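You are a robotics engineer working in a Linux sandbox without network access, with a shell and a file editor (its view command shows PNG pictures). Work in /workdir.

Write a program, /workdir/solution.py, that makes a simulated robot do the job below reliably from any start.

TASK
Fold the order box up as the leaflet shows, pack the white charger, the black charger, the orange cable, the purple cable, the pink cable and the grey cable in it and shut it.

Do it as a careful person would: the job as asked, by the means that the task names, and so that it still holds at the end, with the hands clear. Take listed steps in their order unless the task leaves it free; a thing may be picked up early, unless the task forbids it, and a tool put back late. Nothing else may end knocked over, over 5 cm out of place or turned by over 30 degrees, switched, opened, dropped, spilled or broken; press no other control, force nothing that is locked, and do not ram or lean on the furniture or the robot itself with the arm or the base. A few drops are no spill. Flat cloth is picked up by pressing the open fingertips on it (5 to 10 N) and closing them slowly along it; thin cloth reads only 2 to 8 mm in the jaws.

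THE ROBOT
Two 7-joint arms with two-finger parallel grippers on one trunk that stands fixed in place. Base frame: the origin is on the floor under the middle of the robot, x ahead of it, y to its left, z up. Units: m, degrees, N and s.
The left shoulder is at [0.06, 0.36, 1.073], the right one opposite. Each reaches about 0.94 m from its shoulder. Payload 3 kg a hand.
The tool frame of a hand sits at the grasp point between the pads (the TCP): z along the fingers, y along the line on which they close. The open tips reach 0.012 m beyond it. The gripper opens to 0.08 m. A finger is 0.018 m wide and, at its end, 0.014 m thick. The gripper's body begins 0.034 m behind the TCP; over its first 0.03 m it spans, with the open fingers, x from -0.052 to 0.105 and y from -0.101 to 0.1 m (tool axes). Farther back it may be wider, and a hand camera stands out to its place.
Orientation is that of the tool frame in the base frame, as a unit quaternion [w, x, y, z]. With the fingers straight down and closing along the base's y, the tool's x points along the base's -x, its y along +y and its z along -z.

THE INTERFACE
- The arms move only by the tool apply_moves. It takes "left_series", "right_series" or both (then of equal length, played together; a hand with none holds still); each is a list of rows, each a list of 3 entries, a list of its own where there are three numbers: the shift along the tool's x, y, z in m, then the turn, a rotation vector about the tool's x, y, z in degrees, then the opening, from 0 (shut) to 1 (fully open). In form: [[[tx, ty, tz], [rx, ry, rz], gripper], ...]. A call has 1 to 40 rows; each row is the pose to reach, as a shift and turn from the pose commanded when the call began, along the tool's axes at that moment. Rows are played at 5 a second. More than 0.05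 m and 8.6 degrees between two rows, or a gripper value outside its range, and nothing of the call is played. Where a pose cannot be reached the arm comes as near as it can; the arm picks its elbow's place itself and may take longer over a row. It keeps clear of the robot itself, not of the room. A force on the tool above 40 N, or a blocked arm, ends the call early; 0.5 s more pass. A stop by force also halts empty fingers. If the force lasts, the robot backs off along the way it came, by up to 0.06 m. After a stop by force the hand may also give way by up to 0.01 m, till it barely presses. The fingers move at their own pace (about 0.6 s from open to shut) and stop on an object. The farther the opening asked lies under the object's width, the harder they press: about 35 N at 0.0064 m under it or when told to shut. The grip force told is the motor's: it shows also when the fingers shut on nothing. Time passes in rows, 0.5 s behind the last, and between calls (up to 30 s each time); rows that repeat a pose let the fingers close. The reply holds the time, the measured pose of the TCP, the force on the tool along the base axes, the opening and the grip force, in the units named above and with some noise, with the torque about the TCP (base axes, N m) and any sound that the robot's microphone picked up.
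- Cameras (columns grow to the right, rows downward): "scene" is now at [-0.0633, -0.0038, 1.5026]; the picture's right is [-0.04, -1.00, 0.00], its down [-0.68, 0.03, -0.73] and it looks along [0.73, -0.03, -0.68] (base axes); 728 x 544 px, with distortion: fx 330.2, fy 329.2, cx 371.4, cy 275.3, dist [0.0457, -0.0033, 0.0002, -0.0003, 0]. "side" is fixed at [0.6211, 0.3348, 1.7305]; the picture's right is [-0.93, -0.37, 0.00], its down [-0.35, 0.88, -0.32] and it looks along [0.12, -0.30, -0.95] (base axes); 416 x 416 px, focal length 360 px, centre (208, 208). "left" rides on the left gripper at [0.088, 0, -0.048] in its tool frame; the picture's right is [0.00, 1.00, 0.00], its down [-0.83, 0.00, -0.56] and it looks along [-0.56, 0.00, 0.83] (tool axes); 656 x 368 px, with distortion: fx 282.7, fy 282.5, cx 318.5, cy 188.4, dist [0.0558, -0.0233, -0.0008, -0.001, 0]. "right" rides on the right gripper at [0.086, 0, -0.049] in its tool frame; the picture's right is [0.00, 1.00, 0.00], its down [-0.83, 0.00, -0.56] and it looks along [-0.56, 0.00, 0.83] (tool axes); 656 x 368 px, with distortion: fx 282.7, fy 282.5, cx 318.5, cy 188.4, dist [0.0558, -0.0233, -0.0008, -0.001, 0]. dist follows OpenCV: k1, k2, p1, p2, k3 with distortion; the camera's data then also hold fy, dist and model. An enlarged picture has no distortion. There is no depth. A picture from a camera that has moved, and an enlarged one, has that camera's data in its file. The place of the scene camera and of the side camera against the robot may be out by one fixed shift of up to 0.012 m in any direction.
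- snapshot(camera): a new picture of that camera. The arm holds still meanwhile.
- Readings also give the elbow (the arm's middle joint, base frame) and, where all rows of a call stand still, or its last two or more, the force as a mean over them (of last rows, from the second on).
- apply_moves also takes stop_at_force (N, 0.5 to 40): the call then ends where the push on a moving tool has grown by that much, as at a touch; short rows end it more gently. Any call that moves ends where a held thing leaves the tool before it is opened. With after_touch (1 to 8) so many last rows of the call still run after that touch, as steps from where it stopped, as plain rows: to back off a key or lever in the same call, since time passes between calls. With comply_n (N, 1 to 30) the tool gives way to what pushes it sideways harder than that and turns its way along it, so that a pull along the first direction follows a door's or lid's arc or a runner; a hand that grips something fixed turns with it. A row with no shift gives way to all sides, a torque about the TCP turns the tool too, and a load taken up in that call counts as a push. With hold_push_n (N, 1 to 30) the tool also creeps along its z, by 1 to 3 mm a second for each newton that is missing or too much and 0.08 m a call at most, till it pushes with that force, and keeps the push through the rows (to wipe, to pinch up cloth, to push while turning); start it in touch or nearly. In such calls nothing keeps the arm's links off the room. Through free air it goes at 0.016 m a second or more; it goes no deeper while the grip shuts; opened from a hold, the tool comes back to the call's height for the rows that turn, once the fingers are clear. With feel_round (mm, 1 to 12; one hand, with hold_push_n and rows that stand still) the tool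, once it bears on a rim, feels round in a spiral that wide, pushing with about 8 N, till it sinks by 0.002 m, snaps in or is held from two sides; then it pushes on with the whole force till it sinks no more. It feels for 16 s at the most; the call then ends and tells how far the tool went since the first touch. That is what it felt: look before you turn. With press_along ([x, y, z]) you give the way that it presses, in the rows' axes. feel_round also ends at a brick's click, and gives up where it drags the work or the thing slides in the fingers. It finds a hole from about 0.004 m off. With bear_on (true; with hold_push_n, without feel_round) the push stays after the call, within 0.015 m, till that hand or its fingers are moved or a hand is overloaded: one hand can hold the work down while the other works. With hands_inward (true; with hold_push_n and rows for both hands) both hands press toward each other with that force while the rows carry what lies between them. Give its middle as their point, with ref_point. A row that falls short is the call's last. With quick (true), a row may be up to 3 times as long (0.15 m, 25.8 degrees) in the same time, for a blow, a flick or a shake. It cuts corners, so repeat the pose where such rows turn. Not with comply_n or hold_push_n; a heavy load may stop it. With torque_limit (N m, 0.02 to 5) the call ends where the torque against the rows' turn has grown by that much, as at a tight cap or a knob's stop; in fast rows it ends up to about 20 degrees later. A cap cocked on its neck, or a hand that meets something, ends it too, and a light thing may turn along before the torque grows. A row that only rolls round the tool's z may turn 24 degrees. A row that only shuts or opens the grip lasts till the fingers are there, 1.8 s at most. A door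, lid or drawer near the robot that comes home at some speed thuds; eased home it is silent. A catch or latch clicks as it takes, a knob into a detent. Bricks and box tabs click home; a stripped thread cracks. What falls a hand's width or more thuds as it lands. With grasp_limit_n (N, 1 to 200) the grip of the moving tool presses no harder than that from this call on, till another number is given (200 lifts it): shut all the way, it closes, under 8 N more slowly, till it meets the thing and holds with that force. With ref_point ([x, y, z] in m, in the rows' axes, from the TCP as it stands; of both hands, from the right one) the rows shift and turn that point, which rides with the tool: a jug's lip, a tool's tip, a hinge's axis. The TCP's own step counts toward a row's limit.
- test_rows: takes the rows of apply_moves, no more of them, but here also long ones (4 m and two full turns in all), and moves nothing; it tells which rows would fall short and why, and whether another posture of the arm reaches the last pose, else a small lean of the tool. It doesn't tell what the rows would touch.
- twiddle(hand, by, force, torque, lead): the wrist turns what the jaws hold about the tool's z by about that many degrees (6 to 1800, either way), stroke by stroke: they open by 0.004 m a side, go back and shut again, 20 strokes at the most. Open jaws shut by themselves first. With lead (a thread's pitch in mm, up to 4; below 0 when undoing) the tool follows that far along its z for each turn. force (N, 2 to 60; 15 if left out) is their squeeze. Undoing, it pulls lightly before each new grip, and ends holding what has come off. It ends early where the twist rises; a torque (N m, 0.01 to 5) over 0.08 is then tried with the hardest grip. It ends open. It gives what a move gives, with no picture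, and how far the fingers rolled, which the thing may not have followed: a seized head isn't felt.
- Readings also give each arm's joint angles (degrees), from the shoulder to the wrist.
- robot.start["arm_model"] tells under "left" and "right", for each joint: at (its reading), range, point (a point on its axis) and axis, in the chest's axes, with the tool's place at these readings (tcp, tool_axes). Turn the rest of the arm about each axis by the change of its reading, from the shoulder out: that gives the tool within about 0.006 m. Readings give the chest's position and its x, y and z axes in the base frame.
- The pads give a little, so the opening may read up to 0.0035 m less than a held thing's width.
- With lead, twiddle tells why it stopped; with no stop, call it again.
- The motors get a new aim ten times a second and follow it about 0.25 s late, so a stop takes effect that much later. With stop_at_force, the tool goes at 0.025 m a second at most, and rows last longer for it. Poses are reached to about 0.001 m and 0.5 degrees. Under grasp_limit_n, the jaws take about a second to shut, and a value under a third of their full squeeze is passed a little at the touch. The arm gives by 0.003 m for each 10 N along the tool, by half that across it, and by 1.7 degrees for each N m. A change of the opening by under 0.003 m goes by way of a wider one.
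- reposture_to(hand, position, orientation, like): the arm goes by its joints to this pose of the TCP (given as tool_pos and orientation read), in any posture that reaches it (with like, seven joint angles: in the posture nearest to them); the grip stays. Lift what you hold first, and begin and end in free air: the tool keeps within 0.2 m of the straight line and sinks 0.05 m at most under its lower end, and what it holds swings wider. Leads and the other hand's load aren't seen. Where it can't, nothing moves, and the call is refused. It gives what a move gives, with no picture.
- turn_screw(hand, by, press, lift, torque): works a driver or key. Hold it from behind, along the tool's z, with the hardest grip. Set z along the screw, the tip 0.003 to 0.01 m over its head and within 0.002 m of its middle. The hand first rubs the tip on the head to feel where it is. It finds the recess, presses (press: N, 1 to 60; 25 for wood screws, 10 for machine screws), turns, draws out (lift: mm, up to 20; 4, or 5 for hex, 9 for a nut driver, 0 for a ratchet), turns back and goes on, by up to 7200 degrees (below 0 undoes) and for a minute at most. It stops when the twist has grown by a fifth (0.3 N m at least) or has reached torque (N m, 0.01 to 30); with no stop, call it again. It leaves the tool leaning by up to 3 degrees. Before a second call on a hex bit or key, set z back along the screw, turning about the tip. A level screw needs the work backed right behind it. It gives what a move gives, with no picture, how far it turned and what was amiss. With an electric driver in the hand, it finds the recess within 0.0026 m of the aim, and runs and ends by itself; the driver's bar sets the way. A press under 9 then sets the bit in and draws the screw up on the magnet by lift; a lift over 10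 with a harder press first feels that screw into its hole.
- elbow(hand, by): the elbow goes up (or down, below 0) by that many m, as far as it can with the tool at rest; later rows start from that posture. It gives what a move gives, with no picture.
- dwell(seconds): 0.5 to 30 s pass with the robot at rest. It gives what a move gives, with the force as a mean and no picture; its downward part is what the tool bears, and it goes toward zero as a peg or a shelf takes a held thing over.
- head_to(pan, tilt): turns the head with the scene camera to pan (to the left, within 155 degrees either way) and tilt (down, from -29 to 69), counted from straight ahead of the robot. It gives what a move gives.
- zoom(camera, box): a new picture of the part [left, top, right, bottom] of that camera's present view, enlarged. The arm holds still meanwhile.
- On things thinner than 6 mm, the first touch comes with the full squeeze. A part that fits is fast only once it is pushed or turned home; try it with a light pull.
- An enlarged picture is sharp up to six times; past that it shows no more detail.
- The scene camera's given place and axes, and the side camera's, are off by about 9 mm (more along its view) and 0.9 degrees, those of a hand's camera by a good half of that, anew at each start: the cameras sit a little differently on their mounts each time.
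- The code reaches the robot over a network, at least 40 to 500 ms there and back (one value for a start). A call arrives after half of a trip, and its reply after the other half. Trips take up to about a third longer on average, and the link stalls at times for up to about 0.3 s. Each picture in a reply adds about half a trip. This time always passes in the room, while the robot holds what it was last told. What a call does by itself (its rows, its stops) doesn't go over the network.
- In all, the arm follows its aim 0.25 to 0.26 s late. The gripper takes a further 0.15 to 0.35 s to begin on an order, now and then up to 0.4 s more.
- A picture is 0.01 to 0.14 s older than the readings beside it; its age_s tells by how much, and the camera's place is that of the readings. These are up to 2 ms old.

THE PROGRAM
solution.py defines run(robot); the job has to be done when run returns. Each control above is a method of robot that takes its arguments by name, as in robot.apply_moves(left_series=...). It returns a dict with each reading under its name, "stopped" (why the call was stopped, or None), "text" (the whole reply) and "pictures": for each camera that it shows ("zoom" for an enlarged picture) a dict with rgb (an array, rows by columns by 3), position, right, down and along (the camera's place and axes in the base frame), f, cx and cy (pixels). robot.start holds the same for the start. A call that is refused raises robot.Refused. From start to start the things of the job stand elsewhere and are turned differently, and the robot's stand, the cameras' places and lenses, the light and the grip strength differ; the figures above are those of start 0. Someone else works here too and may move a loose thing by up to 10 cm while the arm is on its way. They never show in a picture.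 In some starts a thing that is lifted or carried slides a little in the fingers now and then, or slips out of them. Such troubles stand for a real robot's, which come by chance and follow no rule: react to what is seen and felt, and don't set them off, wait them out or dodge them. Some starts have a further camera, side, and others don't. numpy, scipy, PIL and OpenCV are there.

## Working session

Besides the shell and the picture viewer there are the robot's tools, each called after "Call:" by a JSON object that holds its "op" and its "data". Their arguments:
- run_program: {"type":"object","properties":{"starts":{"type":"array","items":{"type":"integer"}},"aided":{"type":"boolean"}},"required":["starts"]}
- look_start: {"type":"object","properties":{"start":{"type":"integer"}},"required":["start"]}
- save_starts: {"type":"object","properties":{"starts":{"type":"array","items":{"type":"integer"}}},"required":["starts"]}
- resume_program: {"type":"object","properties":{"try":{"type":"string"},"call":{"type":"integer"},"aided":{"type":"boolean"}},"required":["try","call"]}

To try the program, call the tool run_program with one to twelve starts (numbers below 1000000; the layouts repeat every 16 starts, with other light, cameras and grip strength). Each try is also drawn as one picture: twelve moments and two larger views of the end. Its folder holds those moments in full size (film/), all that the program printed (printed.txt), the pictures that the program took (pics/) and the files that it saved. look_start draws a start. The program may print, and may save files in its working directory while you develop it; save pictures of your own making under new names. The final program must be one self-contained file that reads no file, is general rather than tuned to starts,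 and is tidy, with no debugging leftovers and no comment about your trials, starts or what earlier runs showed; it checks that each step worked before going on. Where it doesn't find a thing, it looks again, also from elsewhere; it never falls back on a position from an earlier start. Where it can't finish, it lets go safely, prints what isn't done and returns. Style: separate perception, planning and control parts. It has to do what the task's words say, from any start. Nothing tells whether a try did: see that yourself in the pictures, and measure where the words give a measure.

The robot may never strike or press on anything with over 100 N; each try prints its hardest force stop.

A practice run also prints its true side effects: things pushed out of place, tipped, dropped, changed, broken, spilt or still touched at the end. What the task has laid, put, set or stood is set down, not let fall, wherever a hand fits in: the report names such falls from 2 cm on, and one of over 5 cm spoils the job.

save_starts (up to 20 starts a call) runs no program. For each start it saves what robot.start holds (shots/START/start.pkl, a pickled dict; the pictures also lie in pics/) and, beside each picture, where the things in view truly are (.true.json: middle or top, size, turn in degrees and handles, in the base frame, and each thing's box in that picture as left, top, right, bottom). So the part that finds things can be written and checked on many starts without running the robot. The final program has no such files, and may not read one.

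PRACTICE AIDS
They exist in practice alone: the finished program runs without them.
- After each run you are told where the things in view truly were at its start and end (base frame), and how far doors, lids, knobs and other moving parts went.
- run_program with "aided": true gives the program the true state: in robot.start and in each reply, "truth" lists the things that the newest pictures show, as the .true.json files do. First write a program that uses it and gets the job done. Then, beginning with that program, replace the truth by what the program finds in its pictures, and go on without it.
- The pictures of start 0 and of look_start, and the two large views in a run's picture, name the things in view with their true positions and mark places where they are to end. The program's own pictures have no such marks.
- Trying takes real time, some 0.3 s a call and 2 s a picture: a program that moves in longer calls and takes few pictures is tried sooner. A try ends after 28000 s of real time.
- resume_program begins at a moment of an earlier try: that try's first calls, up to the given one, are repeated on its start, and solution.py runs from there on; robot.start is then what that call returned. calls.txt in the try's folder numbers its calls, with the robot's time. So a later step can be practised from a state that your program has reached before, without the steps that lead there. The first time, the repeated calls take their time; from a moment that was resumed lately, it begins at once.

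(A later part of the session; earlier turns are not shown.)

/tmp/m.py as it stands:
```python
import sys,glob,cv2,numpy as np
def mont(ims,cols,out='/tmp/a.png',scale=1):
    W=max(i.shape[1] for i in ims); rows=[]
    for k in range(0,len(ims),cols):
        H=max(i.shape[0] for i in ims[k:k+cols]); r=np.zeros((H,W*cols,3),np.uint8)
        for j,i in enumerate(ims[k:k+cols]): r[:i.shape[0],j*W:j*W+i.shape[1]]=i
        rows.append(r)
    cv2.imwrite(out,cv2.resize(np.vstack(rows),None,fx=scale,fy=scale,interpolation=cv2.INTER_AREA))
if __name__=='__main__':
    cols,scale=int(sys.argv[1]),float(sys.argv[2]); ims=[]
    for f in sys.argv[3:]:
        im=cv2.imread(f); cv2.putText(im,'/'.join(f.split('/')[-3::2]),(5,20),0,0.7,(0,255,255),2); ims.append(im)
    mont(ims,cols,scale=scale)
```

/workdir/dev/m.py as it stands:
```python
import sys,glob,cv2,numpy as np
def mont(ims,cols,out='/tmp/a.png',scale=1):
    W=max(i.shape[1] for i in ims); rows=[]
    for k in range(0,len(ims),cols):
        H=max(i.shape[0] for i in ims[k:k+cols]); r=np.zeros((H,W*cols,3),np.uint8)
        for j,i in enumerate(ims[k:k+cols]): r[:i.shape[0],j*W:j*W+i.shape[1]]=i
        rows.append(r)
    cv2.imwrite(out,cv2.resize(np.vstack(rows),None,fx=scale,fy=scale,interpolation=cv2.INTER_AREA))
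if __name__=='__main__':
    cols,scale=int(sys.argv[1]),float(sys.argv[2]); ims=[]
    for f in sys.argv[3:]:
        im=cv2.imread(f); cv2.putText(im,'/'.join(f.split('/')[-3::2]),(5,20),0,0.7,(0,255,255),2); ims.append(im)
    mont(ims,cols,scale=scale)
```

Call:
{"op": "run_program", "data": {"starts": [402,520,521,522,523,524,525,526,527,528,529,530]}}

```text
start 402: the program ran to its end; ended at 761 s after 278 calls; force stops 0; side effects: none; picture: runs/079_start402/film.png
truly, at the start (base frame, m): order box middle [0.726, 0.013, 0.741], turned 8.0 degrees; white charger middle [0.91, -0.201, 0.752], turned -64.0 degrees; order box inside top [0.725, 0.014, 0.743], turned 8.0 degrees; black charger middle [0.62, -0.296, 0.752], turned -2.0 degrees; orange cable middle [0.661, -0.453, 0.749], turned -118.0 degrees; purple cable middle [0.867, -0.306, 0.749], turned -79.0 degrees; pink cable middle [0.776, -0.293, 0.749], turned 168.0 degrees; grey cable middle [0.639, -0.378, 0.749], turned 163.0 degrees; order box left back ear middle [0.595, 0.106, 0.741], turned to 0.0 degrees (shut 90.0, open 0.0); order box left side middle [0.61, -0.004, 0.741], turned to 0.0 degrees (shut 90.0, open 0.0); order box left lid wing middle [0.589, 0.217, 0.741], turned to 0.0 degrees (shut 90.0, open 0.0); order box left front ear middle [0.626, -0.115, 0.741], turned to -0.0 degrees (shut 90.0, open 0.0); order box back wall middle [0.71, 0.123, 0.741], turned to -0.0 degrees (shut 90.0, open 0.0); order box lid middle [0.695, 0.229, 0.741], turned to 0.0 degrees (shut 90.0, open 0.0); order box front wall middle [0.742, -0.098, 0.741], turned to -0.0 degrees (shut 90.0, open 0.0); order box wall top middle [0.746, -0.126, 0.741], turned to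 -0.0 degrees (shut 90.0, open 0.0)
truly, at the end (base frame, m): order box middle [0.672, 0.034, 0.741], turned 68.0 degrees; white charger middle [0.728, 0.074, 0.755], turned -18.0 degrees; order box inside top [0.671, 0.035, 0.743], turned 68.0 degrees; black charger middle [0.657, 0.104, 0.755], turned -23.0 degrees; orange cable middle [0.686, -0.038, 0.752], turned 159.0 degrees; purple cable middle [0.611, -0.005, 0.752], turned -18.0 degrees; pink cable middle [0.705, 0.017, 0.752], turned 159.0 degrees; grey cable middle [0.632, 0.048, 0.752], turned 158.0 degrees
truly, parts that move: order box left back ear turns from 90 (shut) to 0 (open) degrees: 0 at the start, -2.4 to 132.8 on the way, 89.8 at the end; order box left side turns from 90 (shut) to 0 (open) degrees: 0 at the start, 0 to 89.3 on the way, 89.3 at the end; order box left lid wing turns from 90 (shut) to 0 (open) degrees: 0 at the start, -0.3 to 105 on the way, 87.8 at the end; order box left front ear turns from 90 (shut) to 0 (open) degrees: -0 at the start, -2.6 to 132.4 on the way, 89.6 at the end; order box back wall turns from 90 (shut) to 0 (open) degrees: -0 at the start, -0.7 to 90.5 on the way, 90.3 at the end; order box lid turns from 90 (shut) to 0 (open) degrees: 0 at the start, 0 to 90.9 on the way, 90.9 at the end; order box front wall turns from 90 (shut) to 0 (open) degrees: -0 at the start, -0.8 to 90.3 on the way, 89.6 at the end; order box wall top turns from 90 (shut) to 0 (open) degrees: -0 at the start, -0.2 to 80.2 on the way, 77.1 at the end
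The box is folded, packed and shut.

start 520: the program ran to its end; ended at 800 s after 328 calls; force stops 0; side effects: none; picture: runs/079_start520/film.png
truly, at the start (base frame, m): order box middle [0.739, 0.256, 0.741], turned 6.0 degrees; white charger middle [0.845, -0.028, 0.752], turned -156.0 degrees; order box inside top [0.738, 0.258, 0.743], turned 6.0 degrees; black charger middle [0.852, -0.122, 0.752], turned 28.0 degrees; orange cable middle [0.593, 0.049, 0.749], turned -165.0 degrees; purple cable middle [0.633, -0.176, 0.749], turned -63.0 degrees; pink cable middle [0.649, -0.044, 0.749], turned 163.0 degrees; grey cable middle [0.745, -0.242, 0.749], turned 165.0 degrees; order box left back ear middle [0.611, 0.354, 0.741], turned to 0.0 degrees (shut 90.0, open 0.0); order box left side middle [0.623, 0.243, 0.741], turned to 0.0 degrees (shut 90.0, open 0.0); order box back wall middle [0.726, 0.367, 0.741], turned to -0.0 degrees (shut 90.0, open 0.0); order box left lid wing middle [0.608, 0.465, 0.741], turned to 0.0 degrees (shut 90.0, open 0.0); order box left front ear middle [0.635, 0.132, 0.741], turned to -0.0 degrees (shut 90.0, open 0.0); order box lid middle [0.715, 0.473, 0.741], turned to 0.0 degrees (shut 90.0, open 0.0); order box front wall middle [0.751, 0.145, 0.741], turned to -0.0 degrees (shut 90.0, open 0.0); order box wall top middle [0.754, 0.117, 0.741], turned to -0.0 degrees (shut 90.0, open 0.0)
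truly, at the end (base frame, m): order box middle [0.679, 0.035, 0.741], turned 69.0 degrees; white charger middle [0.732, 0.079, 0.755], turned 160.0 degrees; order box inside top [0.677, 0.036, 0.743], turned 69.0 degrees; black charger middle [0.659, 0.106, 0.755], turned -20.0 degrees; orange cable middle [0.693, -0.034, 0.752], turned 159.0 degrees; purple cable middle [0.619, -0.006, 0.752], turned -20.0 degrees; pink cable middle [0.714, 0.02, 0.752], turned 160.0 degrees; grey cable middle [0.64, 0.048, 0.752], turned 160.0 degrees
truly, parts that move: order box left back ear turns from 90 (shut) to 0 (open) degrees: 0 at the start, -1.5 to 132.8 on the way, 89.9 at the end; order box left side turns from 90 (shut) to 0 (open) degrees: 0 at the start, -0.2 to 89.4 on the way, 89.4 at the end; order box back wall turns from 90 (shut) to 0 (open) degrees: -0 at the start, -0.6 to 90.5 on the way, 90.4 at the end; order box left lid wing turns from 90 (shut) to 0 (open) degrees: 0 at the start, -0.1 to 100.9 on the way, 87.9 at the end; order box left front ear turns from 90 (shut) to 0 (open) degrees: -0 at the start, -1.4 to 134.2 on the way, 89.6 at the end; order box lid turns from 90 (shut) to 0 (open) degrees: 0 at the start, 0 to 91.9 on the way, 91.9 at the end; order box front wall turns from 90 (shut) to 0 (open) degrees: -0 at the start, -0.1 to 90 on the way, 89.6 at the end; order box wall top turns from 90 (shut) to 0 (open) degrees: -0 at the start, -0.2 to 80 on the way, 77 at the end
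Not done yet: make room.
The box is folded, packed and shut.

start 521: the program ran to its end; ended at 829 s after 325 calls; force stops 0; side effects: none; picture: runs/079_start521/film.png
truly, at the start (base frame, m): order box middle [0.695, 0.227, 0.741], turned -22.0 degrees; white charger middle [0.816, -0.101, 0.752], turned -56.0 degrees; order box inside top [0.696, 0.228, 0.743], turned -22.0 degrees; black charger middle [0.613, -0.188, 0.752], turned 154.0 degrees; orange cable middle [0.852, 0.0, 0.749], turned 84.0 degrees; purple cable middle [0.648, -0.05, 0.749], turned 171.0 degrees; pink cable middle [0.841, -0.229, 0.749], turned 25.0 degrees; grey cable middle [0.561, 0.004, 0.749], turned 110.0 degrees; order box left side middle [0.587, 0.27, 0.741], turned to 0.0 degrees (shut 90.0, open 0.0); order box left back ear middle [0.628, 0.373, 0.741], turned to 0.0 degrees (shut 90.0, open 0.0); order box left front ear middle [0.545, 0.165, 0.741], turned to -0.0 degrees (shut 90.0, open 0.0); order box back wall middle [0.736, 0.331, 0.741], turned to -0.0 degrees (shut 90.0, open 0.0); order box left lid wing middle [0.678, 0.472, 0.741], turned to 0.0 degrees (shut 90.0, open 0.0); order box front wall middle [0.654, 0.123, 0.741], turned to -0.0 degrees (shut 90.0, open 0.0); order box lid middle [0.776, 0.43, 0.741], turned to 0.0 degrees (shut 90.0, open 0.0); order box wall top middle [0.643, 0.096, 0.741], turned to -0.0 degrees (shut 90.0, open 0.0)
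truly, at the end (base frame, m): order box middle [0.683, 0.037, 0.741], turned 70.0 degrees; white charger middle [0.74, 0.079, 0.755], turned -18.0 degrees; order box inside top [0.681, 0.038, 0.743], turned 70.0 degrees; black charger middle [0.662, 0.106, 0.755], turned 161.0 degrees; orange cable middle [0.698, -0.033, 0.752], turned -19.0 degrees; purple cable middle [0.624, -0.007, 0.752], turned 159.0 degrees; pink cable middle [0.715, 0.021, 0.752], turned -20.0 degrees; grey cable middle [0.645, 0.048, 0.752], turned -20.0 degrees
truly, parts that move: order box left side turns from 90 (shut) to 0 (open) degrees: 0 at the start, -0.1 to 89.4 on the way, 89.4 at the end; order box left back ear turns from 90 (shut) to 0 (open) degrees: 0 at the start, -0.6 to 135.6 on the way, 89.8 at the end; order box left front ear turns from 90 (shut) to 0 (open) degrees: -0 at the start, -0.7 to 133.6 on the way, 89.6 at the end; order box back wall turns from 90 (shut) to 0 (open) degrees: -0 at the start, -1 to 90.5 on the way, 90.3 at the end; order box left lid wing turns from 90 (shut) to 0 (open) degrees: 0 at the start, -0.5 to 96 on the way, 87.9 at the end; order box front wall turns from 90 (shut) to 0 (open) degrees: -0 at the start, -0 to 90.5 on the way, 89.6 at the end; order box lid turns from 90 (shut) to 0 (open) degrees: 0 at the start, 0 to 91.7 on the way, 91.7 at the end; order box wall top turns from 90 (shut) to 0 (open) degrees: -0 at the start, -0.2 to 80.6 on the way, 77.1 at the end
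The box is folded, packed and shut.

start 522: the program ran to its end; ended at 698 s after 290 calls; force stops 0; side effects: none; picture: runs/079_start522/film.png
truly, at the start (base frame, m): order box middle [0.681, -0.045, 0.741], turned 0.0 degrees; white charger middle [0.688, -0.299, 0.752], turned 118.0 degrees; order box inside top [0.681, -0.043, 0.743], turned 0.0 degrees; black charger middle [0.863, -0.127, 0.752], turned -135.0 degrees; orange cable middle [0.602, -0.295, 0.749], turned -178.0 degrees; purple cable middle [0.838, -0.322, 0.749], turned 174.0 degrees; pink cable middle [0.866, -0.239, 0.749], turned -148.0 degrees; grey cable middle [0.668, -0.451, 0.749], turned 83.0 degrees; order box back wall middle [0.68, 0.067, 0.741], turned to -0.0 degrees (shut 90.0, open 0.0); order box lid middle [0.68, 0.173, 0.741], turned to 0.0 degrees (shut 90.0, open 0.0); order box left lid wing middle [0.573, 0.176, 0.741], turned to 0.0 degrees (shut 90.0, open 0.0); order box left back ear middle [0.564, 0.066, 0.741], turned to 0.0 degrees (shut 90.0, open 0.0); order box right lid wing middle [0.786, 0.177, 0.741], turned to 0.0 degrees (shut 90.0, open 0.0); order box right back ear middle [0.797, 0.067, 0.741], turned to 0.0 degrees (shut 90.0, open 0.0); order box lid flap middle [0.679, 0.275, 0.741], turned to 0.0 degrees (shut 90.0, open 0.0); order box left side middle [0.564, -0.045, 0.741], turned to 0.0 degrees (shut 90.0, open 0.0)
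truly, at the end (base frame, m): order box middle [0.685, 0.036, 0.741], turned 70.0 degrees; white charger middle [0.739, 0.08, 0.755], turned 162.0 degrees; order box inside top [0.683, 0.037, 0.743], turned 70.0 degrees; black charger middle [0.665, 0.104, 0.755], turned 158.0 degrees; orange cable middle [0.701, -0.035, 0.752], turned 160.0 degrees; purple cable middle [0.626, -0.009, 0.752], turned 160.0 degrees; pink cable middle [0.72, 0.02, 0.752], turned 160.0 degrees; grey cable middle [0.644, 0.047, 0.752], turned 159.0 degrees
truly, parts that move: order box back wall turns from 90 (shut) to 0 (open) degrees: -0 at the start, -0.6 to 90.5 on the way, 90.3 at the end; order box lid turns from 90 (shut) to 0 (open) degrees: 0 at the start, 0 to 92 on the way, 92 at the end; order box left lid wing turns from 90 (shut) to 0 (open) degrees: 0 at the start, -0.1 to 99.8 on the way, 87.9 at the end; order box left back ear turns from 90 (shut) to 0 (open) degrees: 0 at the start, -1.6 to 132.7 on the way, 89.8 at the end; order box right lid wing turns from 90 (shut) to 0 (open) degrees: 0 at the start, -1.5 to 94.7 on the way, 87.9 at the end; order box right back ear turns from 90 (shut) to 0 (open) degrees: 0 at the start, -6.4 to 129.6 on the way, 89.8 at the end; order box lid flap turns from 90 (shut) to 0 (open) degrees: 0 at the start, 0 to 108.9 on the way, 96.4 at the end; order box left side turns from 90 (shut) to 0 (open) degrees: 0 at the start, -0.2 to 89.4 on the way, 89.4 at the end
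Trouble while trying to pack the pink cable: stopped in row 7 (right hand): the held thing left the tool; the commanded pose is now the measured one.
The box is folded, packed and shut.

start 523: the program ran to its end; ended at 747 s after 307 calls; force stops 0; side effects: none; picture: runs/079_start523/film.png
truly, at the start (base frame, m): order box middle [0.707, 0.194, 0.741], turned 10.0 degrees; white charger middle [0.827, -0.046, 0.752], turned -102.0 degrees; order box inside top [0.707, 0.195, 0.743], turned 10.0 degrees; black charger middle [0.751, -0.24, 0.752], turned -174.0 degrees; orange cable middle [0.655, -0.274, 0.749], turned -1.0 degrees; purple cable middle [0.663, -0.134, 0.749], turned 25.0 degrees; pink cable middle [0.739, -0.051, 0.749], turned -28.0 degrees; grey cable middle [0.807, -0.14, 0.749], turned 133.0 degrees; order box left side middle [0.592, 0.173, 0.741], turned to 0.0 degrees (shut 90.0, open 0.0); order box front wall middle [0.727, 0.084, 0.741], turned to -0.0 degrees (shut 90.0, open 0.0); order box left front ear middle [0.613, 0.062, 0.741], turned to -0.0 degrees (shut 90.0, open 0.0); order box wall top middle [0.732, 0.056, 0.741], turned to -0.0 degrees (shut 90.0, open 0.0); order box back wall middle [0.687, 0.304, 0.741], turned to -0.0 degrees (shut 90.0, open 0.0); order box left back ear middle [0.572, 0.282, 0.741], turned to 0.0 degrees (shut 90.0, open 0.0); order box inner wall middle [0.737, 0.028, 0.741], turned to -0.0 degrees (shut 90.0, open 0.0); order box right side middle [0.822, 0.215, 0.741], turned to 0.0 degrees (shut 90.0, open 0.0)
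truly, at the end (base frame, m): order box middle [0.672, 0.039, 0.741], turned 69.0 degrees; white charger middle [0.727, 0.079, 0.755], turned 159.0 degrees; order box inside top [0.671, 0.04, 0.743], turned 69.0 degrees; black charger middle [0.652, 0.109, 0.755], turned 159.0 degrees; orange cable middle [0.684, -0.032, 0.752], turned -22.0 degrees; purple cable middle [0.609, -0.001, 0.752], turned -22.0 degrees; pink cable middle [0.705, 0.021, 0.752], turned -20.0 degrees; grey cable middle [0.63, 0.05, 0.752], turned 159.0 degrees
truly, parts that move: order box left side turns from 90 (shut) to 0 (open) degrees: 0 at the start, -0.2 to 89.4 on the way, 89.4 at the end; order box front wall turns from 90 (shut) to 0 (open) degrees: -0 at the start, -0.4 to 90 on the way, 89.6 at the end; order box left front ear turns from 90 (shut) to 0 (open) degrees: -0 at the start, -3 to 132.8 on the way, 89.6 at the end; order box wall top turns from 90 (shut) to 0 (open) degrees: -0 at the start, -0.2 to 80 on the way, 77.2 at the end; order box back wall turns from 90 (shut) to 0 (open) degrees: -0 at the start, -0.9 to 90.5 on the way, 90.4 at the end; order box left back ear turns from 90 (shut) to 0 (open) degrees: 0 at the start, -3 to 134.5 on the way, 90 at the end; order box inner wall turns from 90 (shut) to 0 (open) degrees: -0 at the start, -0 to 110.9 on the way, 101.8 at the end; order box right side turns from 90 (shut) to 0 (open) degrees: 0 at the start, 0 to 89.4 on the way, 89.4 at the end
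The box is folded, packed and shut.

start 524: the program ran to its end; ended at 762 s after 296 calls; force stops 0; side effects: none; picture: runs/079_start524/film.png
truly, at the start (base frame, m): order box middle [0.716, 0.138, 0.741], turned -11.0 degrees; white charger middle [0.743, -0.122, 0.752], turned 16.0 degrees; order box inside top [0.716, 0.139, 0.743], turned -11.0 degrees; black charger middle [0.644, -0.263, 0.752], turned 28.0 degrees; orange cable middle [0.723, -0.342, 0.749], turned -127.0 degrees; purple cable middle [0.923, -0.193, 0.749], turned -92.0 degrees; pink cable middle [0.848, -0.086, 0.749], turned -160.0 degrees; grey cable middle [0.65, -0.171, 0.749], turned -129.0 degrees; order box front wall middle [0.695, 0.028, 0.741], turned to -0.0 degrees (shut 90.0, open 0.0); order box left side middle [0.601, 0.159, 0.741], turned to 0.0 degrees (shut 90.0, open 0.0); order box wall top middle [0.69, 0.0, 0.741], turned to -0.0 degrees (shut 90.0, open 0.0); order box left front ear middle [0.58, 0.048, 0.741], turned to -0.0 degrees (shut 90.0, open 0.0); order box inner wall middle [0.685, -0.028, 0.741], turned to -0.0 degrees (shut 90.0, open 0.0); order box right side middle [0.83, 0.116, 0.741], turned to 0.0 degrees (shut 90.0, open 0.0); order box back wall middle [0.736, 0.247, 0.741], turned to -0.0 degrees (shut 90.0, open 0.0); order box right front ear middle [0.81, 0.006, 0.741], turned to -0.0 degrees (shut 90.0, open 0.0)
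truly, at the end (base frame, m): order box middle [0.679, 0.034, 0.741], turned 70.0 degrees; white charger middle [0.734, 0.079, 0.755], turned -18.0 degrees; black charger middle [0.659, 0.105, 0.755], turned -19.0 degrees; orange cable middle [0.693, -0.033, 0.752], turned 162.0 degrees; purple cable middle [0.62, -0.008, 0.752], turned 162.0 degrees; pink cable middle [0.714, 0.02, 0.752], turned 161.0 degrees; grey cable middle [0.64, 0.047, 0.752], turned 160.0 degrees
truly, parts that move: order box front wall turns from 90 (shut) to 0 (open) degrees: -0 at the start, -0.5 to 90.5 on the way, 89.5 at the end; order box left side turns from 90 (shut) to 0 (open) degrees: 0 at the start, -0.2 to 89.3 on the way, 89.3 at the end; order box wall top turns from 90 (shut) to 0 (open) degrees: -0 at the start, -0.2 to 80.7 on the way, 78.1 at the end; order box left front ear turns from 90 (shut) to 0 (open) degrees: -0 at the start, -4.2 to 135.4 on the way, 89.6 at the end; order box inner wall turns from 90 (shut) to 0 (open) degrees: -0 at the start, -0 to 110.9 on the way, 100.9 at the end; order box right side turns from 90 (shut) to 0 (open) degrees: 0 at the start, 0 to 89.3 on the way, 89.3 at the end; order box back wall turns from 90 (shut) to 0 (open) degrees: -0 at the start, -0.6 to 90.5 on the way, 90.3 at the end; order box right front ear turns from 90 (shut) to 0 (open) degrees: -0 at the start, -5.1 to 121 on the way, 89.6 at the end
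The box is folded, packed and shut.

start 525: the program ran to its end; ended at 736 s after 306 calls; force stops 0; side effects: none; picture: runs/079_start525/film.png
truly, at the start (base frame, m): order box middle [0.679, 0.165, 0.741], turned 25.0 degrees; white charger middle [0.825, -0.024, 0.752], turned 155.0 degrees; order box inside top [0.678, 0.167, 0.743], turned 25.0 degrees; black charger middle [0.883, -0.102, 0.752], turned -139.0 degrees; orange cable middle [0.657, -0.086, 0.749], turned 162.0 degrees; purple cable middle [0.673, -0.197, 0.749], turned -159.0 degrees; pink cable middle [0.586, -0.206, 0.749], turned 110.0 degrees; grey cable middle [0.796, -0.274, 0.749], turned -61.0 degrees; order box left back ear middle [0.526, 0.217, 0.741], turned to 0.0 degrees (shut 90.0, open 0.0); order box back wall middle [0.631, 0.267, 0.741], turned to -0.0 degrees (shut 90.0, open 0.0); order box left lid wing middle [0.489, 0.321, 0.741], turned to 0.0 degrees (shut 90.0, open 0.0); order box lid middle [0.586, 0.363, 0.741], turned to -0.0 degrees (shut 90.0, open 0.0); order box left side middle [0.573, 0.116, 0.741], turned to 0.0 degrees (shut 90.0, open 0.0); order box right back ear middle [0.737, 0.315, 0.741], turned to 0.0 degrees (shut 90.0, open 0.0); order box right lid wing middle [0.681, 0.411, 0.741], turned to 0.0 degrees (shut 90.0, open 0.0); order box lid flap middle [0.543, 0.456, 0.741], turned to 0.0 degrees (shut 90.0, open 0.0)
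truly, at the end (base frame, m): order box middle [0.679, 0.036, 0.741], turned 69.0 degrees; white charger middle [0.732, 0.078, 0.755], turned 159.0 degrees; order box inside top [0.677, 0.037, 0.743], turned 69.0 degrees; black charger middle [0.662, 0.107, 0.755], turned 158.0 degrees; orange cable middle [0.691, -0.033, 0.752], turned -23.0 degrees; purple cable middle [0.617, -0.004, 0.752], turned 158.0 degrees; pink cable middle [0.712, 0.02, 0.752], turned 158.0 degrees; grey cable middle [0.638, 0.049, 0.752], turned -21.0 degrees
truly, parts that move: order box left back ear turns from 90 (shut) to 0 (open) degrees: 0 at the start, -3.5 to 136.2 on the way, 89.8 at the end; order box back wall turns from 90 (shut) to 0 (open) degrees: -0 at the start, -0.7 to 90.5 on the way, 90.3 at the end; order box left lid wing turns from 90 (shut) to 0 (open) degrees: 0 at the start, 0 to 100 on the way, 87.8 at the end; order box lid turns from 90 (shut) to 0 (open) degrees: -0 at the start, -0 to 91.4 on the way, 91.4 at the end; order box left side turns from 90 (shut) to 0 (open) degrees: 0 at the start, -0.1 to 89.3 on the way, 89.3 at the end; order box right back ear turns from 90 (shut) to 0 (open) degrees: 0 at the start, -5.6 to 128.1 on the way, 89.8 at the end; order box right lid wing turns from 90 (shut) to 0 (open) degrees: 0 at the start, -1.4 to 99.2 on the way, 87.8 at the end; order box lid flap turns from 90 (shut) to 0 (open) degrees: 0 at the start, -0.3 to 108.7 on the way, 96.5 at the end
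The box is folded, packed and shut.

start 526: the program ran to its end; ended at 819 s after 320 calls; force stops 0; side effects: none; picture: runs/079_start526/film.png
truly, at the start (base frame, m): order box middle [0.689, 0.154, 0.741], turned 26.0 degrees; white charger middle [0.901, -0.146, 0.752], turned -48.0 degrees; order box inside top [0.688, 0.156, 0.743], turned 26.0 degrees; black charger middle [0.646, -0.146, 0.752], turned -139.0 degrees; orange cable middle [0.798, -0.096, 0.749], turned -156.0 degrees; purple cable middle [0.71, -0.232, 0.749], turned -53.0 degrees; pink cable middle [0.835, -0.251, 0.749], turned -173.0 degrees; grey cable middle [0.875, -0.031, 0.749], turned -66.0 degrees; order box left back ear middle [0.536, 0.203, 0.741], turned to 0.0 degrees (shut 90.0, open 0.0); order box left side middle [0.584, 0.103, 0.741], turned to 0.0 degrees (shut 90.0, open 0.0); order box left lid wing middle [0.496, 0.307, 0.741], turned to 0.0 degrees (shut 90.0, open 0.0); order box back wall middle [0.64, 0.255, 0.741], turned to -0.0 degrees (shut 90.0, open 0.0); order box lid middle [0.593, 0.351, 0.741], turned to -0.0 degrees (shut 90.0, open 0.0); order box left front ear middle [0.634, 0.002, 0.741], turned to -0.0 degrees (shut 90.0, open 0.0); order box right back ear middle [0.745, 0.306, 0.741], turned to 0.0 degrees (shut 90.0, open 0.0); order box front wall middle [0.738, 0.054, 0.741], turned to -0.0 degrees (shut 90.0, open 0.0)
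truly, at the end (base frame, m): order box middle [0.679, 0.033, 0.741], turned 69.0 degrees; white charger middle [0.736, 0.076, 0.755], turned -18.0 degrees; order box inside top [0.678, 0.033, 0.743], turned 69.0 degrees; black charger middle [0.661, 0.103, 0.755], turned 160.0 degrees; orange cable middle [0.696, -0.035, 0.752], turned 160.0 degrees; purple cable middle [0.62, -0.011, 0.752], turned -23.0 degrees; pink cable middle [0.714, 0.018, 0.752], turned 160.0 degrees; grey cable middle [0.64, 0.044, 0.752], turned 160.0 degrees
truly, parts that move: order box left back ear turns from 90 (shut) to 0 (open) degrees: 0 at the start, -2 to 132.9 on the way, 89.8 at the end; order box left side turns from 90 (shut) to 0 (open) degrees: 0 at the start, -0.2 to 89.4 on the way, 89.4 at the end; order box left lid wing turns from 90 (shut) to 0 (open) degrees: 0 at the start, -0.3 to 101.8 on the way, 87.9 at the end; order box back wall turns from 90 (shut) to 0 (open) degrees: -0 at the start, -0.9 to 90.5 on the way, 90.3 at the end; order box lid turns from 90 (shut) to 0 (open) degrees: -0 at the start, -0 to 92 on the way, 92 at the end; order box left front ear turns from 90 (shut) to 0 (open) degrees: -0 at the start, -2 to 133.2 on the way, 89.6 at the end; order box right back ear turns from 90 (shut) to 0 (open) degrees: 0 at the start, -1.8 to 129.9 on the way, 89.8 at the end; order box front wall turns from 90 (shut) to 0 (open) degrees: -0 at the start, -0.1 to 90.3 on the way, 89.6 at the end
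Trouble while trying to pack the grey cable: the grey cable is not in the fingers.
The box is folded, packed and shut.

start 527: the program ran to its end; ended at 777 s after 318 calls; force stops 0; side effects: none; picture: runs/079_start527/film.png
truly, at the start (base frame, m): order box middle [0.673, 0.236, 0.741], turned -3.0 degrees; white charger middle [0.658, -0.037, 0.752], turned -133.0 degrees; order box inside top [0.673, 0.238, 0.743], turned -3.0 degrees; black charger middle [0.706, -0.199, 0.752], turned 160.0 degrees; orange cable middle [0.619, -0.123, 0.749], turned 150.0 degrees; purple cable middle [0.578, -0.016, 0.749], turned 82.0 degrees; pink cable middle [0.86, -0.05, 0.749], turned -108.0 degrees; grey cable middle [0.736, -0.054, 0.749], turned -68.0 degrees; order box left side middle [0.556, 0.241, 0.741], turned to 0.0 degrees (shut 90.0, open 0.0); order box left front ear middle [0.551, 0.129, 0.741], turned to -0.0 degrees (shut 90.0, open 0.0); order box left back ear middle [0.562, 0.353, 0.741], turned to 0.0 degrees (shut 90.0, open 0.0); order box front wall middle [0.668, 0.124, 0.741], turned to -0.0 degrees (shut 90.0, open 0.0); order box wall top middle [0.667, 0.096, 0.741], turned to -0.0 degrees (shut 90.0, open 0.0); order box inner wall middle [0.665, 0.068, 0.741], turned to -0.0 degrees (shut 90.0, open 0.0); order box back wall middle [0.678, 0.348, 0.741], turned to -0.0 degrees (shut 90.0, open 0.0); order box left lid wing middle [0.577, 0.462, 0.741], turned to 0.0 degrees (shut 90.0, open 0.0)
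truly, at the end (base frame, m): order box middle [0.691, 0.039, 0.741], turned 69.0 degrees; white charger middle [0.745, 0.087, 0.755], turned 161.0 degrees; order box inside top [0.689, 0.04, 0.743], turned 69.0 degrees; orange cable middle [0.705, -0.028, 0.752], turned 160.0 degrees; purple cable middle [0.63, -0.002, 0.752], turned -21.0 degrees; pink cable middle [0.724, 0.027, 0.752], turned 159.0 degrees; grey cable middle [0.652, 0.053, 0.752], turned 160.0 degrees
truly, parts that move: order box left side turns from 90 (shut) to 0 (open) degrees: 0 at the start, -0.1 to 89.4 on the way, 89.4 at the end; order box left front ear turns from 90 (shut) to 0 (open) degrees: -0 at the start, -2.5 to 133.6 on the way, 89.6 at the end; order box left back ear turns from 90 (shut) to 0 (open) degrees: 0 at the start, -2.5 to 134.4 on the way, 90.1 at the end; order box front wall turns from 90 (shut) to 0 (open) degrees: -0 at the start, -0 to 90.4 on the way, 89.5 at the end; order box wall top turns from 90 (shut) to 0 (open) degrees: -0 at the start, -0.2 to 80.1 on the way, 77.7 at the end; order box inner wall turns from 90 (shut) to 0 (open) degrees: -0 at the start, -0 to 111.7 on the way, 101.3 at the end; order box back wall turns from 90 (shut) to 0 (open) degrees: -0 at the start, -0.8 to 90.5 on the way, 90.4 at the end; order box left lid wing turns from 90 (shut) to 0 (open) degrees: 0 at the start, 0 to 108.4 on the way, 87.9 at the end
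The box is folded, packed and shut.

start 528: the program ran to its end; ended at 703 s after 299 calls; force stops 0; side effects: none; picture: runs/079_start528/film.png
truly, at the start (base frame, m): order box middle [0.697, 0.087, 0.741], turned 17.0 degrees; white charger middle [0.812, -0.158, 0.752], turned -73.0 degrees; order box inside top [0.697, 0.089, 0.743], turned 17.0 degrees; black charger middle [0.664, -0.298, 0.752], turned -172.0 degrees; orange cable middle [0.587, -0.272, 0.749], turned -72.0 degrees; purple cable middle [0.751, -0.308, 0.749], turned 64.0 degrees; pink cable middle [0.883, -0.32, 0.749], turned 123.0 degrees; grey cable middle [0.719, -0.163, 0.749], turned -174.0 degrees; order box left back ear middle [0.553, 0.16, 0.741], turned to 0.0 degrees (shut 90.0, open 0.0); order box back wall middle [0.665, 0.194, 0.741], turned to -0.0 degrees (shut 90.0, open 0.0); order box left side middle [0.586, 0.054, 0.741], turned to 0.0 degrees (shut 90.0, open 0.0); order box left lid wing middle [0.531, 0.268, 0.741], turned to 0.0 degrees (shut 90.0, open 0.0); order box lid middle [0.634, 0.296, 0.741], turned to 0.0 degrees (shut 90.0, open 0.0); order box right back ear middle [0.776, 0.228, 0.741], turned to 0.0 degrees (shut 90.0, open 0.0); order box right side middle [0.809, 0.121, 0.741], turned to 0.0 degrees (shut 90.0, open 0.0); order box left front ear middle [0.618, -0.054, 0.741], turned to -0.0 degrees (shut 90.0, open 0.0)
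truly, at the end (base frame, m): order box middle [0.683, 0.033, 0.741], turned 69.0 degrees; white charger middle [0.736, 0.074, 0.755], turned 160.0 degrees; order box inside top [0.681, 0.034, 0.743], turned 69.0 degrees; black charger middle [0.664, 0.104, 0.755], turned 159.0 degrees; orange cable middle [0.696, -0.038, 0.752], turned -23.0 degrees; purple cable middle [0.624, -0.009, 0.752], turned -21.0 degrees; pink cable middle [0.715, 0.018, 0.752], turned 160.0 degrees; grey cable middle [0.644, 0.045, 0.752], turned 159.0 degrees
truly, parts that move: order box left back ear turns from 90 (shut) to 0 (open) degrees: 0 at the start, -0.6 to 132.6 on the way, 89.9 at the end; order box back wall turns from 90 (shut) to 0 (open) degrees: -0 at the start, -0.7 to 90.5 on the way, 90.4 at the end; order box left side turns from 90 (shut) to 0 (open) degrees: 0 at the start, -0.2 to 89.3 on the way, 89.3 at the end; order box left lid wing turns from 90 (shut) to 0 (open) degrees: 0 at the start, 0 to 98.6 on the way, 87.8 at the end; order box lid turns from 90 (shut) to 0 (open) degrees: 0 at the start, 0 to 91.2 on the way, 91.2 at the end; order box right back ear turns from 90 (shut) to 0 (open) degrees: 0 at the start, -6.1 to 127.5 on the way, 89.9 at the end; order box right side turns from 90 (shut) to 0 (open) degrees: 0 at the start, 0 to 89.3 on the way, 89.3 at the end; order box left front ear turns from 90 (shut) to 0 (open) degrees: -0 at the start, -0.6 to 133.2 on the way, 89.6 at the end
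Not done yet: make room.
The box is folded, packed and shut.

start 529: the program ran to its end; ended at 778 s after 305 calls; force stops 0; side effects: none; picture: runs/079_start529/film.png
truly, at the start (base frame, m): order box middle [0.669, 0.149, 0.741], turned 2.0 degrees; white charger middle [0.869, 0.11, 0.752], turned 164.0 degrees; order box inside top [0.669, 0.15, 0.743], turned 2.0 degrees; black charger middle [0.734, -0.145, 0.752], turned -77.0 degrees; orange cable middle [0.653, -0.133, 0.749], turned -156.0 degrees; purple cable middle [0.727, -0.284, 0.749], turned -46.0 degrees; pink cable middle [0.868, -0.15, 0.749], turned 40.0 degrees; grey cable middle [0.833, -0.068, 0.749], turned -165.0 degrees; order box left side middle [0.553, 0.144, 0.741], turned to 0.0 degrees (shut 90.0, open 0.0); order box back wall middle [0.665, 0.26, 0.741], turned to -0.0 degrees (shut 90.0, open 0.0); order box left back ear middle [0.548, 0.255, 0.741], turned to 0.0 degrees (shut 90.0, open 0.0); order box front wall middle [0.674, 0.037, 0.741], turned to -0.0 degrees (shut 90.0, open 0.0); order box left front ear middle [0.558, 0.031, 0.741], turned to -0.0 degrees (shut 90.0, open 0.0); order box wall top middle [0.675, 0.008, 0.741], turned to -0.0 degrees (shut 90.0, open 0.0); order box right side middle [0.786, 0.153, 0.741], turned to 0.0 degrees (shut 90.0, open 0.0); order box inner wall middle [0.676, -0.019, 0.741], turned to -0.0 degrees (shut 90.0, open 0.0)
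truly, at the end (base frame, m): order box middle [0.64, 0.049, 0.741], turned 71.0 degrees; white charger middle [0.691, 0.095, 0.755], turned 160.0 degrees; order box inside top [0.638, 0.05, 0.743], turned 71.0 degrees; black charger middle [0.611, 0.096, 0.755], turned -22.0 degrees; orange cable middle [0.65, -0.018, 0.752], turned 158.0 degrees; purple cable middle [0.588, 0.029, 0.752], turned -19.0 degrees; pink cable middle [0.934, -0.082, 0.749], turned 41.0 degrees; grey cable middle [0.781, -0.356, 0.749], turned 150.0 degrees
truly, parts that move: order box left side turns from 90 (shut) to 0 (open) degrees: 0 at the start, -0.1 to 88.8 on the way, 88.7 at the end; order box back wall turns from 90 (shut) to 0 (open) degrees: -0 at the start, -1 to 29.7 on the way, 29.5 at the end; order box left back ear turns from 90 (shut) to 0 (open) degrees: 0 at the start, -2.3 to 133.9 on the way, 90.3 at the end; order box front wall turns from 90 (shut) to 0 (open) degrees: -0 at the start, -0 to 90.7 on the way, 89.6 at the end; order box left front ear turns from 90 (shut) to 0 (open) degrees: -0 at the start, -2.4 to 135.6 on the way, 89.6 at the end; order box wall top turns from 90 (shut) to 0 (open) degrees: -0 at the start, -0.2 to 80 on the way, 77.6 at the end; order box right side turns from 90 (shut) to 0 (open) degrees: 0 at the start, 0 to 88.8 on the way, 88.7 at the end; order box inner wall turns from 90 (shut) to 0 (open) degrees: -0 at the start, -0 to 115.3 on the way, 101.4 at the end
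Trouble while trying to make room: the pink cable is not in the fingers.
Trouble while trying to pack the pink cable: the pink cable cannot be grasped.
Trouble while trying to pack the pink cable: the pink cable cannot be grasped.
Trouble while trying to pack the pink cable: the pink cable cannot be grasped.
Trouble while trying to pack the pink cable: the pink cable cannot be grasped.
Trouble while trying to pack the pink cable: the pink cable cannot be grasped.
Trouble while trying to pack the pink cable: the pink cable cannot be grasped.
Trouble while trying to pack the pink cable: the pink cable cannot be grasped.
Trouble while trying to pack the pink cable: the pink cable cannot be grasped.
Not done: pack the pink cable; pack the grey cable; swing the lid over; tuck in the flap.

start 530: the program ran to its end; ended at 705 s after 276 calls; force stops 0; side effects: none; picture: runs/079_start530/film.png
truly, at the start (base frame, m): order box middle [0.726, 0.013, 0.741], turned 8.0 degrees; white charger middle [0.91, -0.201, 0.752], turned -64.0 degrees; order box inside top [0.725, 0.014, 0.743], turned 8.0 degrees; black charger middle [0.62, -0.296, 0.752], turned -2.0 degrees; orange cable middle [0.661, -0.453, 0.749], turned -118.0 degrees; purple cable middle [0.867, -0.306, 0.749], turned -79.0 degrees; pink cable middle [0.776, -0.293, 0.749], turned 168.0 degrees; grey cable middle [0.639, -0.378, 0.749], turned 163.0 degrees; order box left back ear middle [0.595, 0.106, 0.741], turned to 0.0 degrees (shut 90.0, open 0.0); order box left lid wing middle [0.589, 0.217, 0.741], turned to 0.0 degrees (shut 90.0, open 0.0); order box back wall middle [0.71, 0.123, 0.741], turned to -0.0 degrees (shut 90.0, open 0.0); order box left side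 middle [0.61, -0.004, 0.741], turned to 0.0 degrees (shut 90.0, open 0.0); order box lid middle [0.695, 0.229, 0.741], turned to 0.0 degrees (shut 90.0, open 0.0); order box right back ear middle [0.825, 0.139, 0.741], turned to 0.0 degrees (shut 90.0, open 0.0); order box lid flap middle [0.68, 0.33, 0.741], turned to 0.0 degrees (shut 90.0, open 0.0); order box right lid wing middle [0.8, 0.247, 0.741], turned to 0.0 degrees (shut 90.0, open 0.0)
truly, at the end (base frame, m): order box middle [0.687, 0.034, 0.741], turned 71.0 degrees; white charger middle [0.741, 0.08, 0.755], turned -15.0 degrees; order box inside top [0.685, 0.034, 0.743], turned 71.0 degrees; black charger middle [0.667, 0.103, 0.755], turned -18.0 degrees; orange cable middle [0.707, -0.034, 0.752], turned 162.0 degrees; purple cable middle [0.631, -0.012, 0.752], turned -18.0 degrees; pink cable middle [0.721, 0.02, 0.752], turned 162.0 degrees; grey cable middle [0.646, 0.041, 0.752], turned 162.0 degrees
truly, parts that move: order box left back ear turns from 90 (shut) to 0 (open) degrees: 0 at the start, -0.8 to 137 on the way, 89.8 at the end; order box left lid wing turns from 90 (shut) to 0 (open) degrees: 0 at the start, -0.6 to 101.3 on the way, 87.9 at the end; order box back wall turns from 90 (shut) to 0 (open) degrees: -0 at the start, -0.9 to 90.5 on the way, 90.3 at the end; order box left side turns from 90 (shut) to 0 (open) degrees: 0 at the start, -0.1 to 89.4 on the way, 89.4 at the end; order box lid turns from 90 (shut) to 0 (open) degrees: 0 at the start, 0 to 92 on the way, 92 at the end; order box right back ear turns from 90 (shut) to 0 (open) degrees: 0 at the start, -3.9 to 127.8 on the way, 89.8 at the end; order box lid flap turns from 90 (shut) to 0 (open) degrees: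 0 at the start, 0 to 107.8 on the way, 96.4 at the end; order box right lid wing turns from 90 (shut) to 0 (open) degrees: 0 at the start, -1.4 to 95.6 on the way, 87.9 at the end
The box is folded, packed and shut.
```

```bash
cd /workdir && sed -n 1,215p src/c1_goods.py; ls dev
```

```text
# ======================================================================================
# Planning: reach, routes and grasps
# ======================================================================================

SHOULDERS = {"left": np.array([60.0, 360.0, 1073.0]), "right": np.array([60.0, -360.0, 1073.0])}
SIDE = {"left": 1, "right": -1}
CARRY = 32.0          # how high the goods are carried over the table
OVER_WALL = 62.0      # and over the walls of the box
GRASP_Z = 5.0         # how high the finger tips are at a grasp
STORE_Y = -225.0      # to the right of this the goods are out of the way of the folding

Grasp = namedtuple("Grasp", "hand pose item width")


def bearing(hand, xy):
    return heading(np.asarray(xy)[:2] - SHOULDERS[hand][:2])


def twist(hand, pose):
    """How far the wrist is turned from the middle of its range, for a hand that points down."""
    return wrap(heading(-pose.R[:, 0]) - bearing(hand, pose.p) + 45 * SIDE[hand])


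def shoulder_reversed(joints):
    """With the upper arm turned half round, the shoulder soon meets its end stops."""
    return abs(joints[2]) > 85


def elbow_up(joints):
    """The usual posture of an arm whose hand points down, with the wrist turned as it is."""
    return 10, 25, 0, 115, 0, 45, joints[6]


def reaches(hand, pose):
    along = pose.R[:, 2]
    span = pose.p - 207 * along - SHOULDERS[hand]
    aside = np.linalg.norm(span - (span @ along) * along)
    return np.hypot(aside - 88, span @ along) < 712 and abs(twist(hand, pose)) < 152


def route(hand, start, goal, level):
    """Up to the level, across and down, turning the wrist the way that it can turn."""
    up, over = (shifted(pose, Z * max(level + TIP - pose.p[2], 0)) for pose in (start, goal))
    up = up._replace(p=np.r_[up.p[:2], max(up.p[2], min(over.p[2], up.p[2] + 60))])
    swing = (twist(hand, goal) + bearing(hand, goal.p)
             - twist(hand, start) - bearing(hand, start.p))
    halfway = between(up, over, 0.5)
    if abs(swing) > 120:
        halfway = halfway._replace(R=turn(Z, swing / 2) @ start.R)
    return [up, halfway, over, goal]


def parked(table, hand):
    return table.down(330, 620 * SIDE[hand], 300, gap=FULL_GAP)


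def looking(table, hand, xy, yaw, z, ahead, radius=770.0):
    """A pose from which the hand's camera sees that place, `ahead` of the fingers."""
    shoulder = SHOULDERS[hand][:2]
    span = xy[:2] - ahead * towards(yaw) - shoulder
    span *= min(1.0, radius / np.linalg.norm(span))
    return table.down(*(shoulder + span), z, yaw, FULL_GAP)


def looking_at_item(table, grasp):
    """Sees the item at a slant, clear of the hand's shadow, and near to its grasp."""
    xy, straight = grasp.item.xy, bearing(grasp.hand, grasp.item.xy)
    yaw = straight + np.clip(wrap(heading(-grasp.pose.R[:, 0]) - straight), -45, 45)
    if np.linalg.norm(xy - SHOULDERS[grasp.hand][:2]) > 800:
        yaw = straight
    return looking(table, grasp.hand, xy, yaw, 150, 75, radius=790.0)


def distances(points, outline):
    """How far the points lie outside the convex hull of the outline, at the least."""
    hull = cv2.convexHull(np.asarray(outline, np.float32))[:, 0].astype(float)
    edges = np.roll(hull, -1, axis=0) - hull
    normals = np.c_[edges[:, 1], -edges[:, 0]] / np.linalg.norm(edges, axis=1, keepdims=True)
    return np.max(points[:, :2] @ normals.T - np.sum(hull * normals, 1), axis=1)


def apart(a, b):
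    return min(distances(a, b).min(), distances(b, a).min())


def hand_points(pose):
    """Points round the fingers, the body and the camera of a hand, too close for card to pass."""
    def ring(half_x, half_y, back, x=0.0):
        xs, ys = (np.linspace(-half, half, int(half / 1.8) + 2) for half in (half_x, half_y))
        half = np.r_[np.c_[xs, np.full_like(xs, half_y)], np.c_[np.full_like(ys, half_x), ys]]
        return raised(np.r_[half, -half] + (x, 0), TIP - back)

    fingers = [ring(FINGER_HALF, pose.gap / 2 + FINGER_THICK + back / 8, back)
               for back in (0, 10, 20)]
    roots = [ring(10, pose.gap / 2 + 28, back) for back in (25, 40)]
    body = [ring(31, 100, 47), ring(31, 100, 110), ring(17.5, 25, 57, x=87.5)]
    return pose.p + np.concatenate(fingers + roots + body) @ pose.R.T


def leeway(pose, table, things):
    """How much room the hand has. `things` are outlines, each with its height."""
    points = table.frame.from_base(hand_points(pose))
    room = min(np.min(table.clearance(points) + 0.25 * points[:, 2]) - 4, 2 * points[:, 2].min())
    for outline, height in things:
        if height > GRASP_Z:
            room = min(room, np.maximum(distances(points, outline), points[:, 2] - height).min())
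    return room


def as_things(items):
    return [(item.outline(), item.kind.height) for item in items]


def grasp_options(item, table, upright):
    """Ways to grasp the item, each with its cost. Upright ones will do for packing.

    To reach farther the hand may lean, and the closing jaws may turn and pull the item.
    """
    kind = item.kind
    turns = (product(["right"], (0, 180), [0]) if upright
             else product(HANDS, (0, 90, 180, 270), (0, -22, 22)))
    for hand, quarter, skew in turns:
        yaw, lengthwise = item.yaw + quarter + skew, quarter % 180 > 0
        off = yaw - bearing(hand, item.xy)
        ahead, aside = np.sign(cos(off)), -np.sign(sin(off))
        cost = 70 * (hand == "left") + 0.8 * abs(skew) + 0.03 * abs(wrap(off))
        middle, width = item.xy, kind.width
        leans = [(0, 0, CARD), *product(range(0, 41, 5), (0, 6, 12), [0])]
        slides = (0, -4, 4, -9, 9)
        jaws = [(width + 22, 0), (width + 10, 0), (width + 34, 5), (width + 46, 14)]
        if upright:
            leans, slides, jaws = leans[:2], [0], jaws[:2]
        elif lengthwise and skew:
            continue
        elif lengthwise:
            middle = item.place([PRONGS / 2 * bool(kind.prongs), 0])
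            width = kind.length + PRONGS * bool(kind.prongs)
            cost, slides, jaws = cost + (70 if kind.prongs else 25), [0], [(FULL_GAP, 0)]
        for (lean, roll, rise), slide, (gap, pull) in product(leans, slides, jaws):
            z = (GRASP_Z + rise + (gap / 2 + FINGER_THICK) * sin(roll)
                 + FINGER_HALF * sin(lean) / 2)
            if z + width / 2 * sin(roll) < kind.height - 6:
                shift = -aside * pull * towards(yaw + 90)
                spot = (*(middle + shift + slide * towards(yaw)), yaw)
                extra = lean + 3 * (roll + rise) + abs(slide) + pull + 4 * (gap < width + 11)
                yield (cost + extra, hand,
                       partial(leaning, table, spot, z, gap, roll * aside, -lean * ahead),
                       item._replace(xy=item.xy + shift, yaw=item.yaw + skew), width)


def leaning(table, spot, z, gap, roll, lean):
    return table.frame.moved(*spot).down(0, 0, z, 0, gap, roll, lean)


def plan_grasp(item, table, things, upright=False, margin=0.0):
    """The best grasp of the item that leaves the hand that margin, or None."""
    best, chosen = np.inf, None
    for cost, hand, make_pose, held, width in sorted(grasp_options(item, table, upright),
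                                                    key=lambda option: option[0]):
        if cost >= best:
            break
        pose = make_pose()
        room = leeway(pose, table, things) if reaches(hand, pose) else -1
        if room > margin and cost + 6 * max(5 - room, 0) < best:
            best, chosen = cost + 6 * max(5 - room, 0), Grasp(hand, pose, held, width)
    return chosen


def carried(grasp, goal):
    """The pose of the hand that has brought the grasped item to the goal."""
    R = turn(Z, goal.yaw - grasp.item.yaw)
    return Pose(np.r_[goal.xy, 0] + R @ (grasp.pose.p - np.r_[grasp.item.xy, 0]),
                R @ grasp.pose.R, min(grasp.width + 14, FULL_GAP))


def plan_spot(grasp, table, things):
    """A free place for the grasped item from which it can be packed, or None."""
    item, options = grasp.item, []
    for x, y, more in product(np.arange(table.edge + 50, 800, 14), np.arange(-500, 0, 12),
                              (0, -25, 25, -50, 50)):
        xy = np.array([x, y], float)
        swing = bearing(grasp.hand, xy) - bearing(grasp.hand, item.xy)
        goal = item._replace(xy=xy, yaw=item.yaw + swing + more)
        outside = y + 20 + 20 * abs(sin(goal.yaw)) > STORE_Y - 8
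        options.append((np.linalg.norm(xy - item.xy) + 0.3 * abs(more) + 1000 * outside, goal))
    for _, goal in sorted(options, key=lambda option: option[0]):
        outline, pose = goal.outline(), carried(grasp, goal)
        if (outline[:, 0].min() > table.edge + 25 and table.clearance(outline).min() > 20
                and reaches(grasp.hand, pose)
                and np.linalg.norm(goal.xy - SHOULDERS["right"][:2]) < 770
                and all(apart(outline, other) > 24 for other, _ in things)
                and leeway(pose, table, things) > 4
                and plan_grasp(goal, table, things, upright=True, margin=3)):
            return goal
    return None


def footprint(box):
    """The box as outlines with heights."""
    placed = box.placements()
    corners = [raised(PANELS[name].outline, CARD) @ placed[name][0].T + placed[name][1]
               for name in PANELS]
    square = 2.0 * np.array(list(product(SIGNS, SIGNS)))
    return [((c[:, None, :2] + square).reshape(-1, 2), c[:, 2].max() - box.frame.origin[2])
            for c in corners]


def against_box(box, item):
    return not box.holds(item.xy) and any(
        apart(item.outline(), outline) < 15 for outline, height in footprint(box) if height > 20)


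def on_card(box, item):
    return any(distances(item.xy[None], outline)[0] < 10
               for outline, height in footprint(box) if height < 2 * CARD)
c1.py
dbg.py
e1.py
e10.py
e11.py
e12.py
e13.py
e14.py
e2.py
e3.py
e4.py
e5.py
e6.py
e7.py
e8.py
e9.py
ed.py
ends
ends.py
j.py
kin.py
lay.py
layouts.pk
lg
lib0.py
lib1.py
m.py
mk
mont.py
off.py
st.py
t.py
t10.py
t11.py
t12.py
t13.py
t14.py
t15.py
t16.py
t17.py
t2.py
t3.py
t4.py
t5.py
t6.py
t7.py
t8.py
t9.py
vf.py
vis.py
vw.py
x1.py
xclear.py
xdrop.py
xfront.py
xrec.py
```

```bash
cd /workdir && python3 dev/m.py 1 1.0 $(ls runs/079_start529/pics/*_zoom.png | tail -1)
```

```text
(no output)
```

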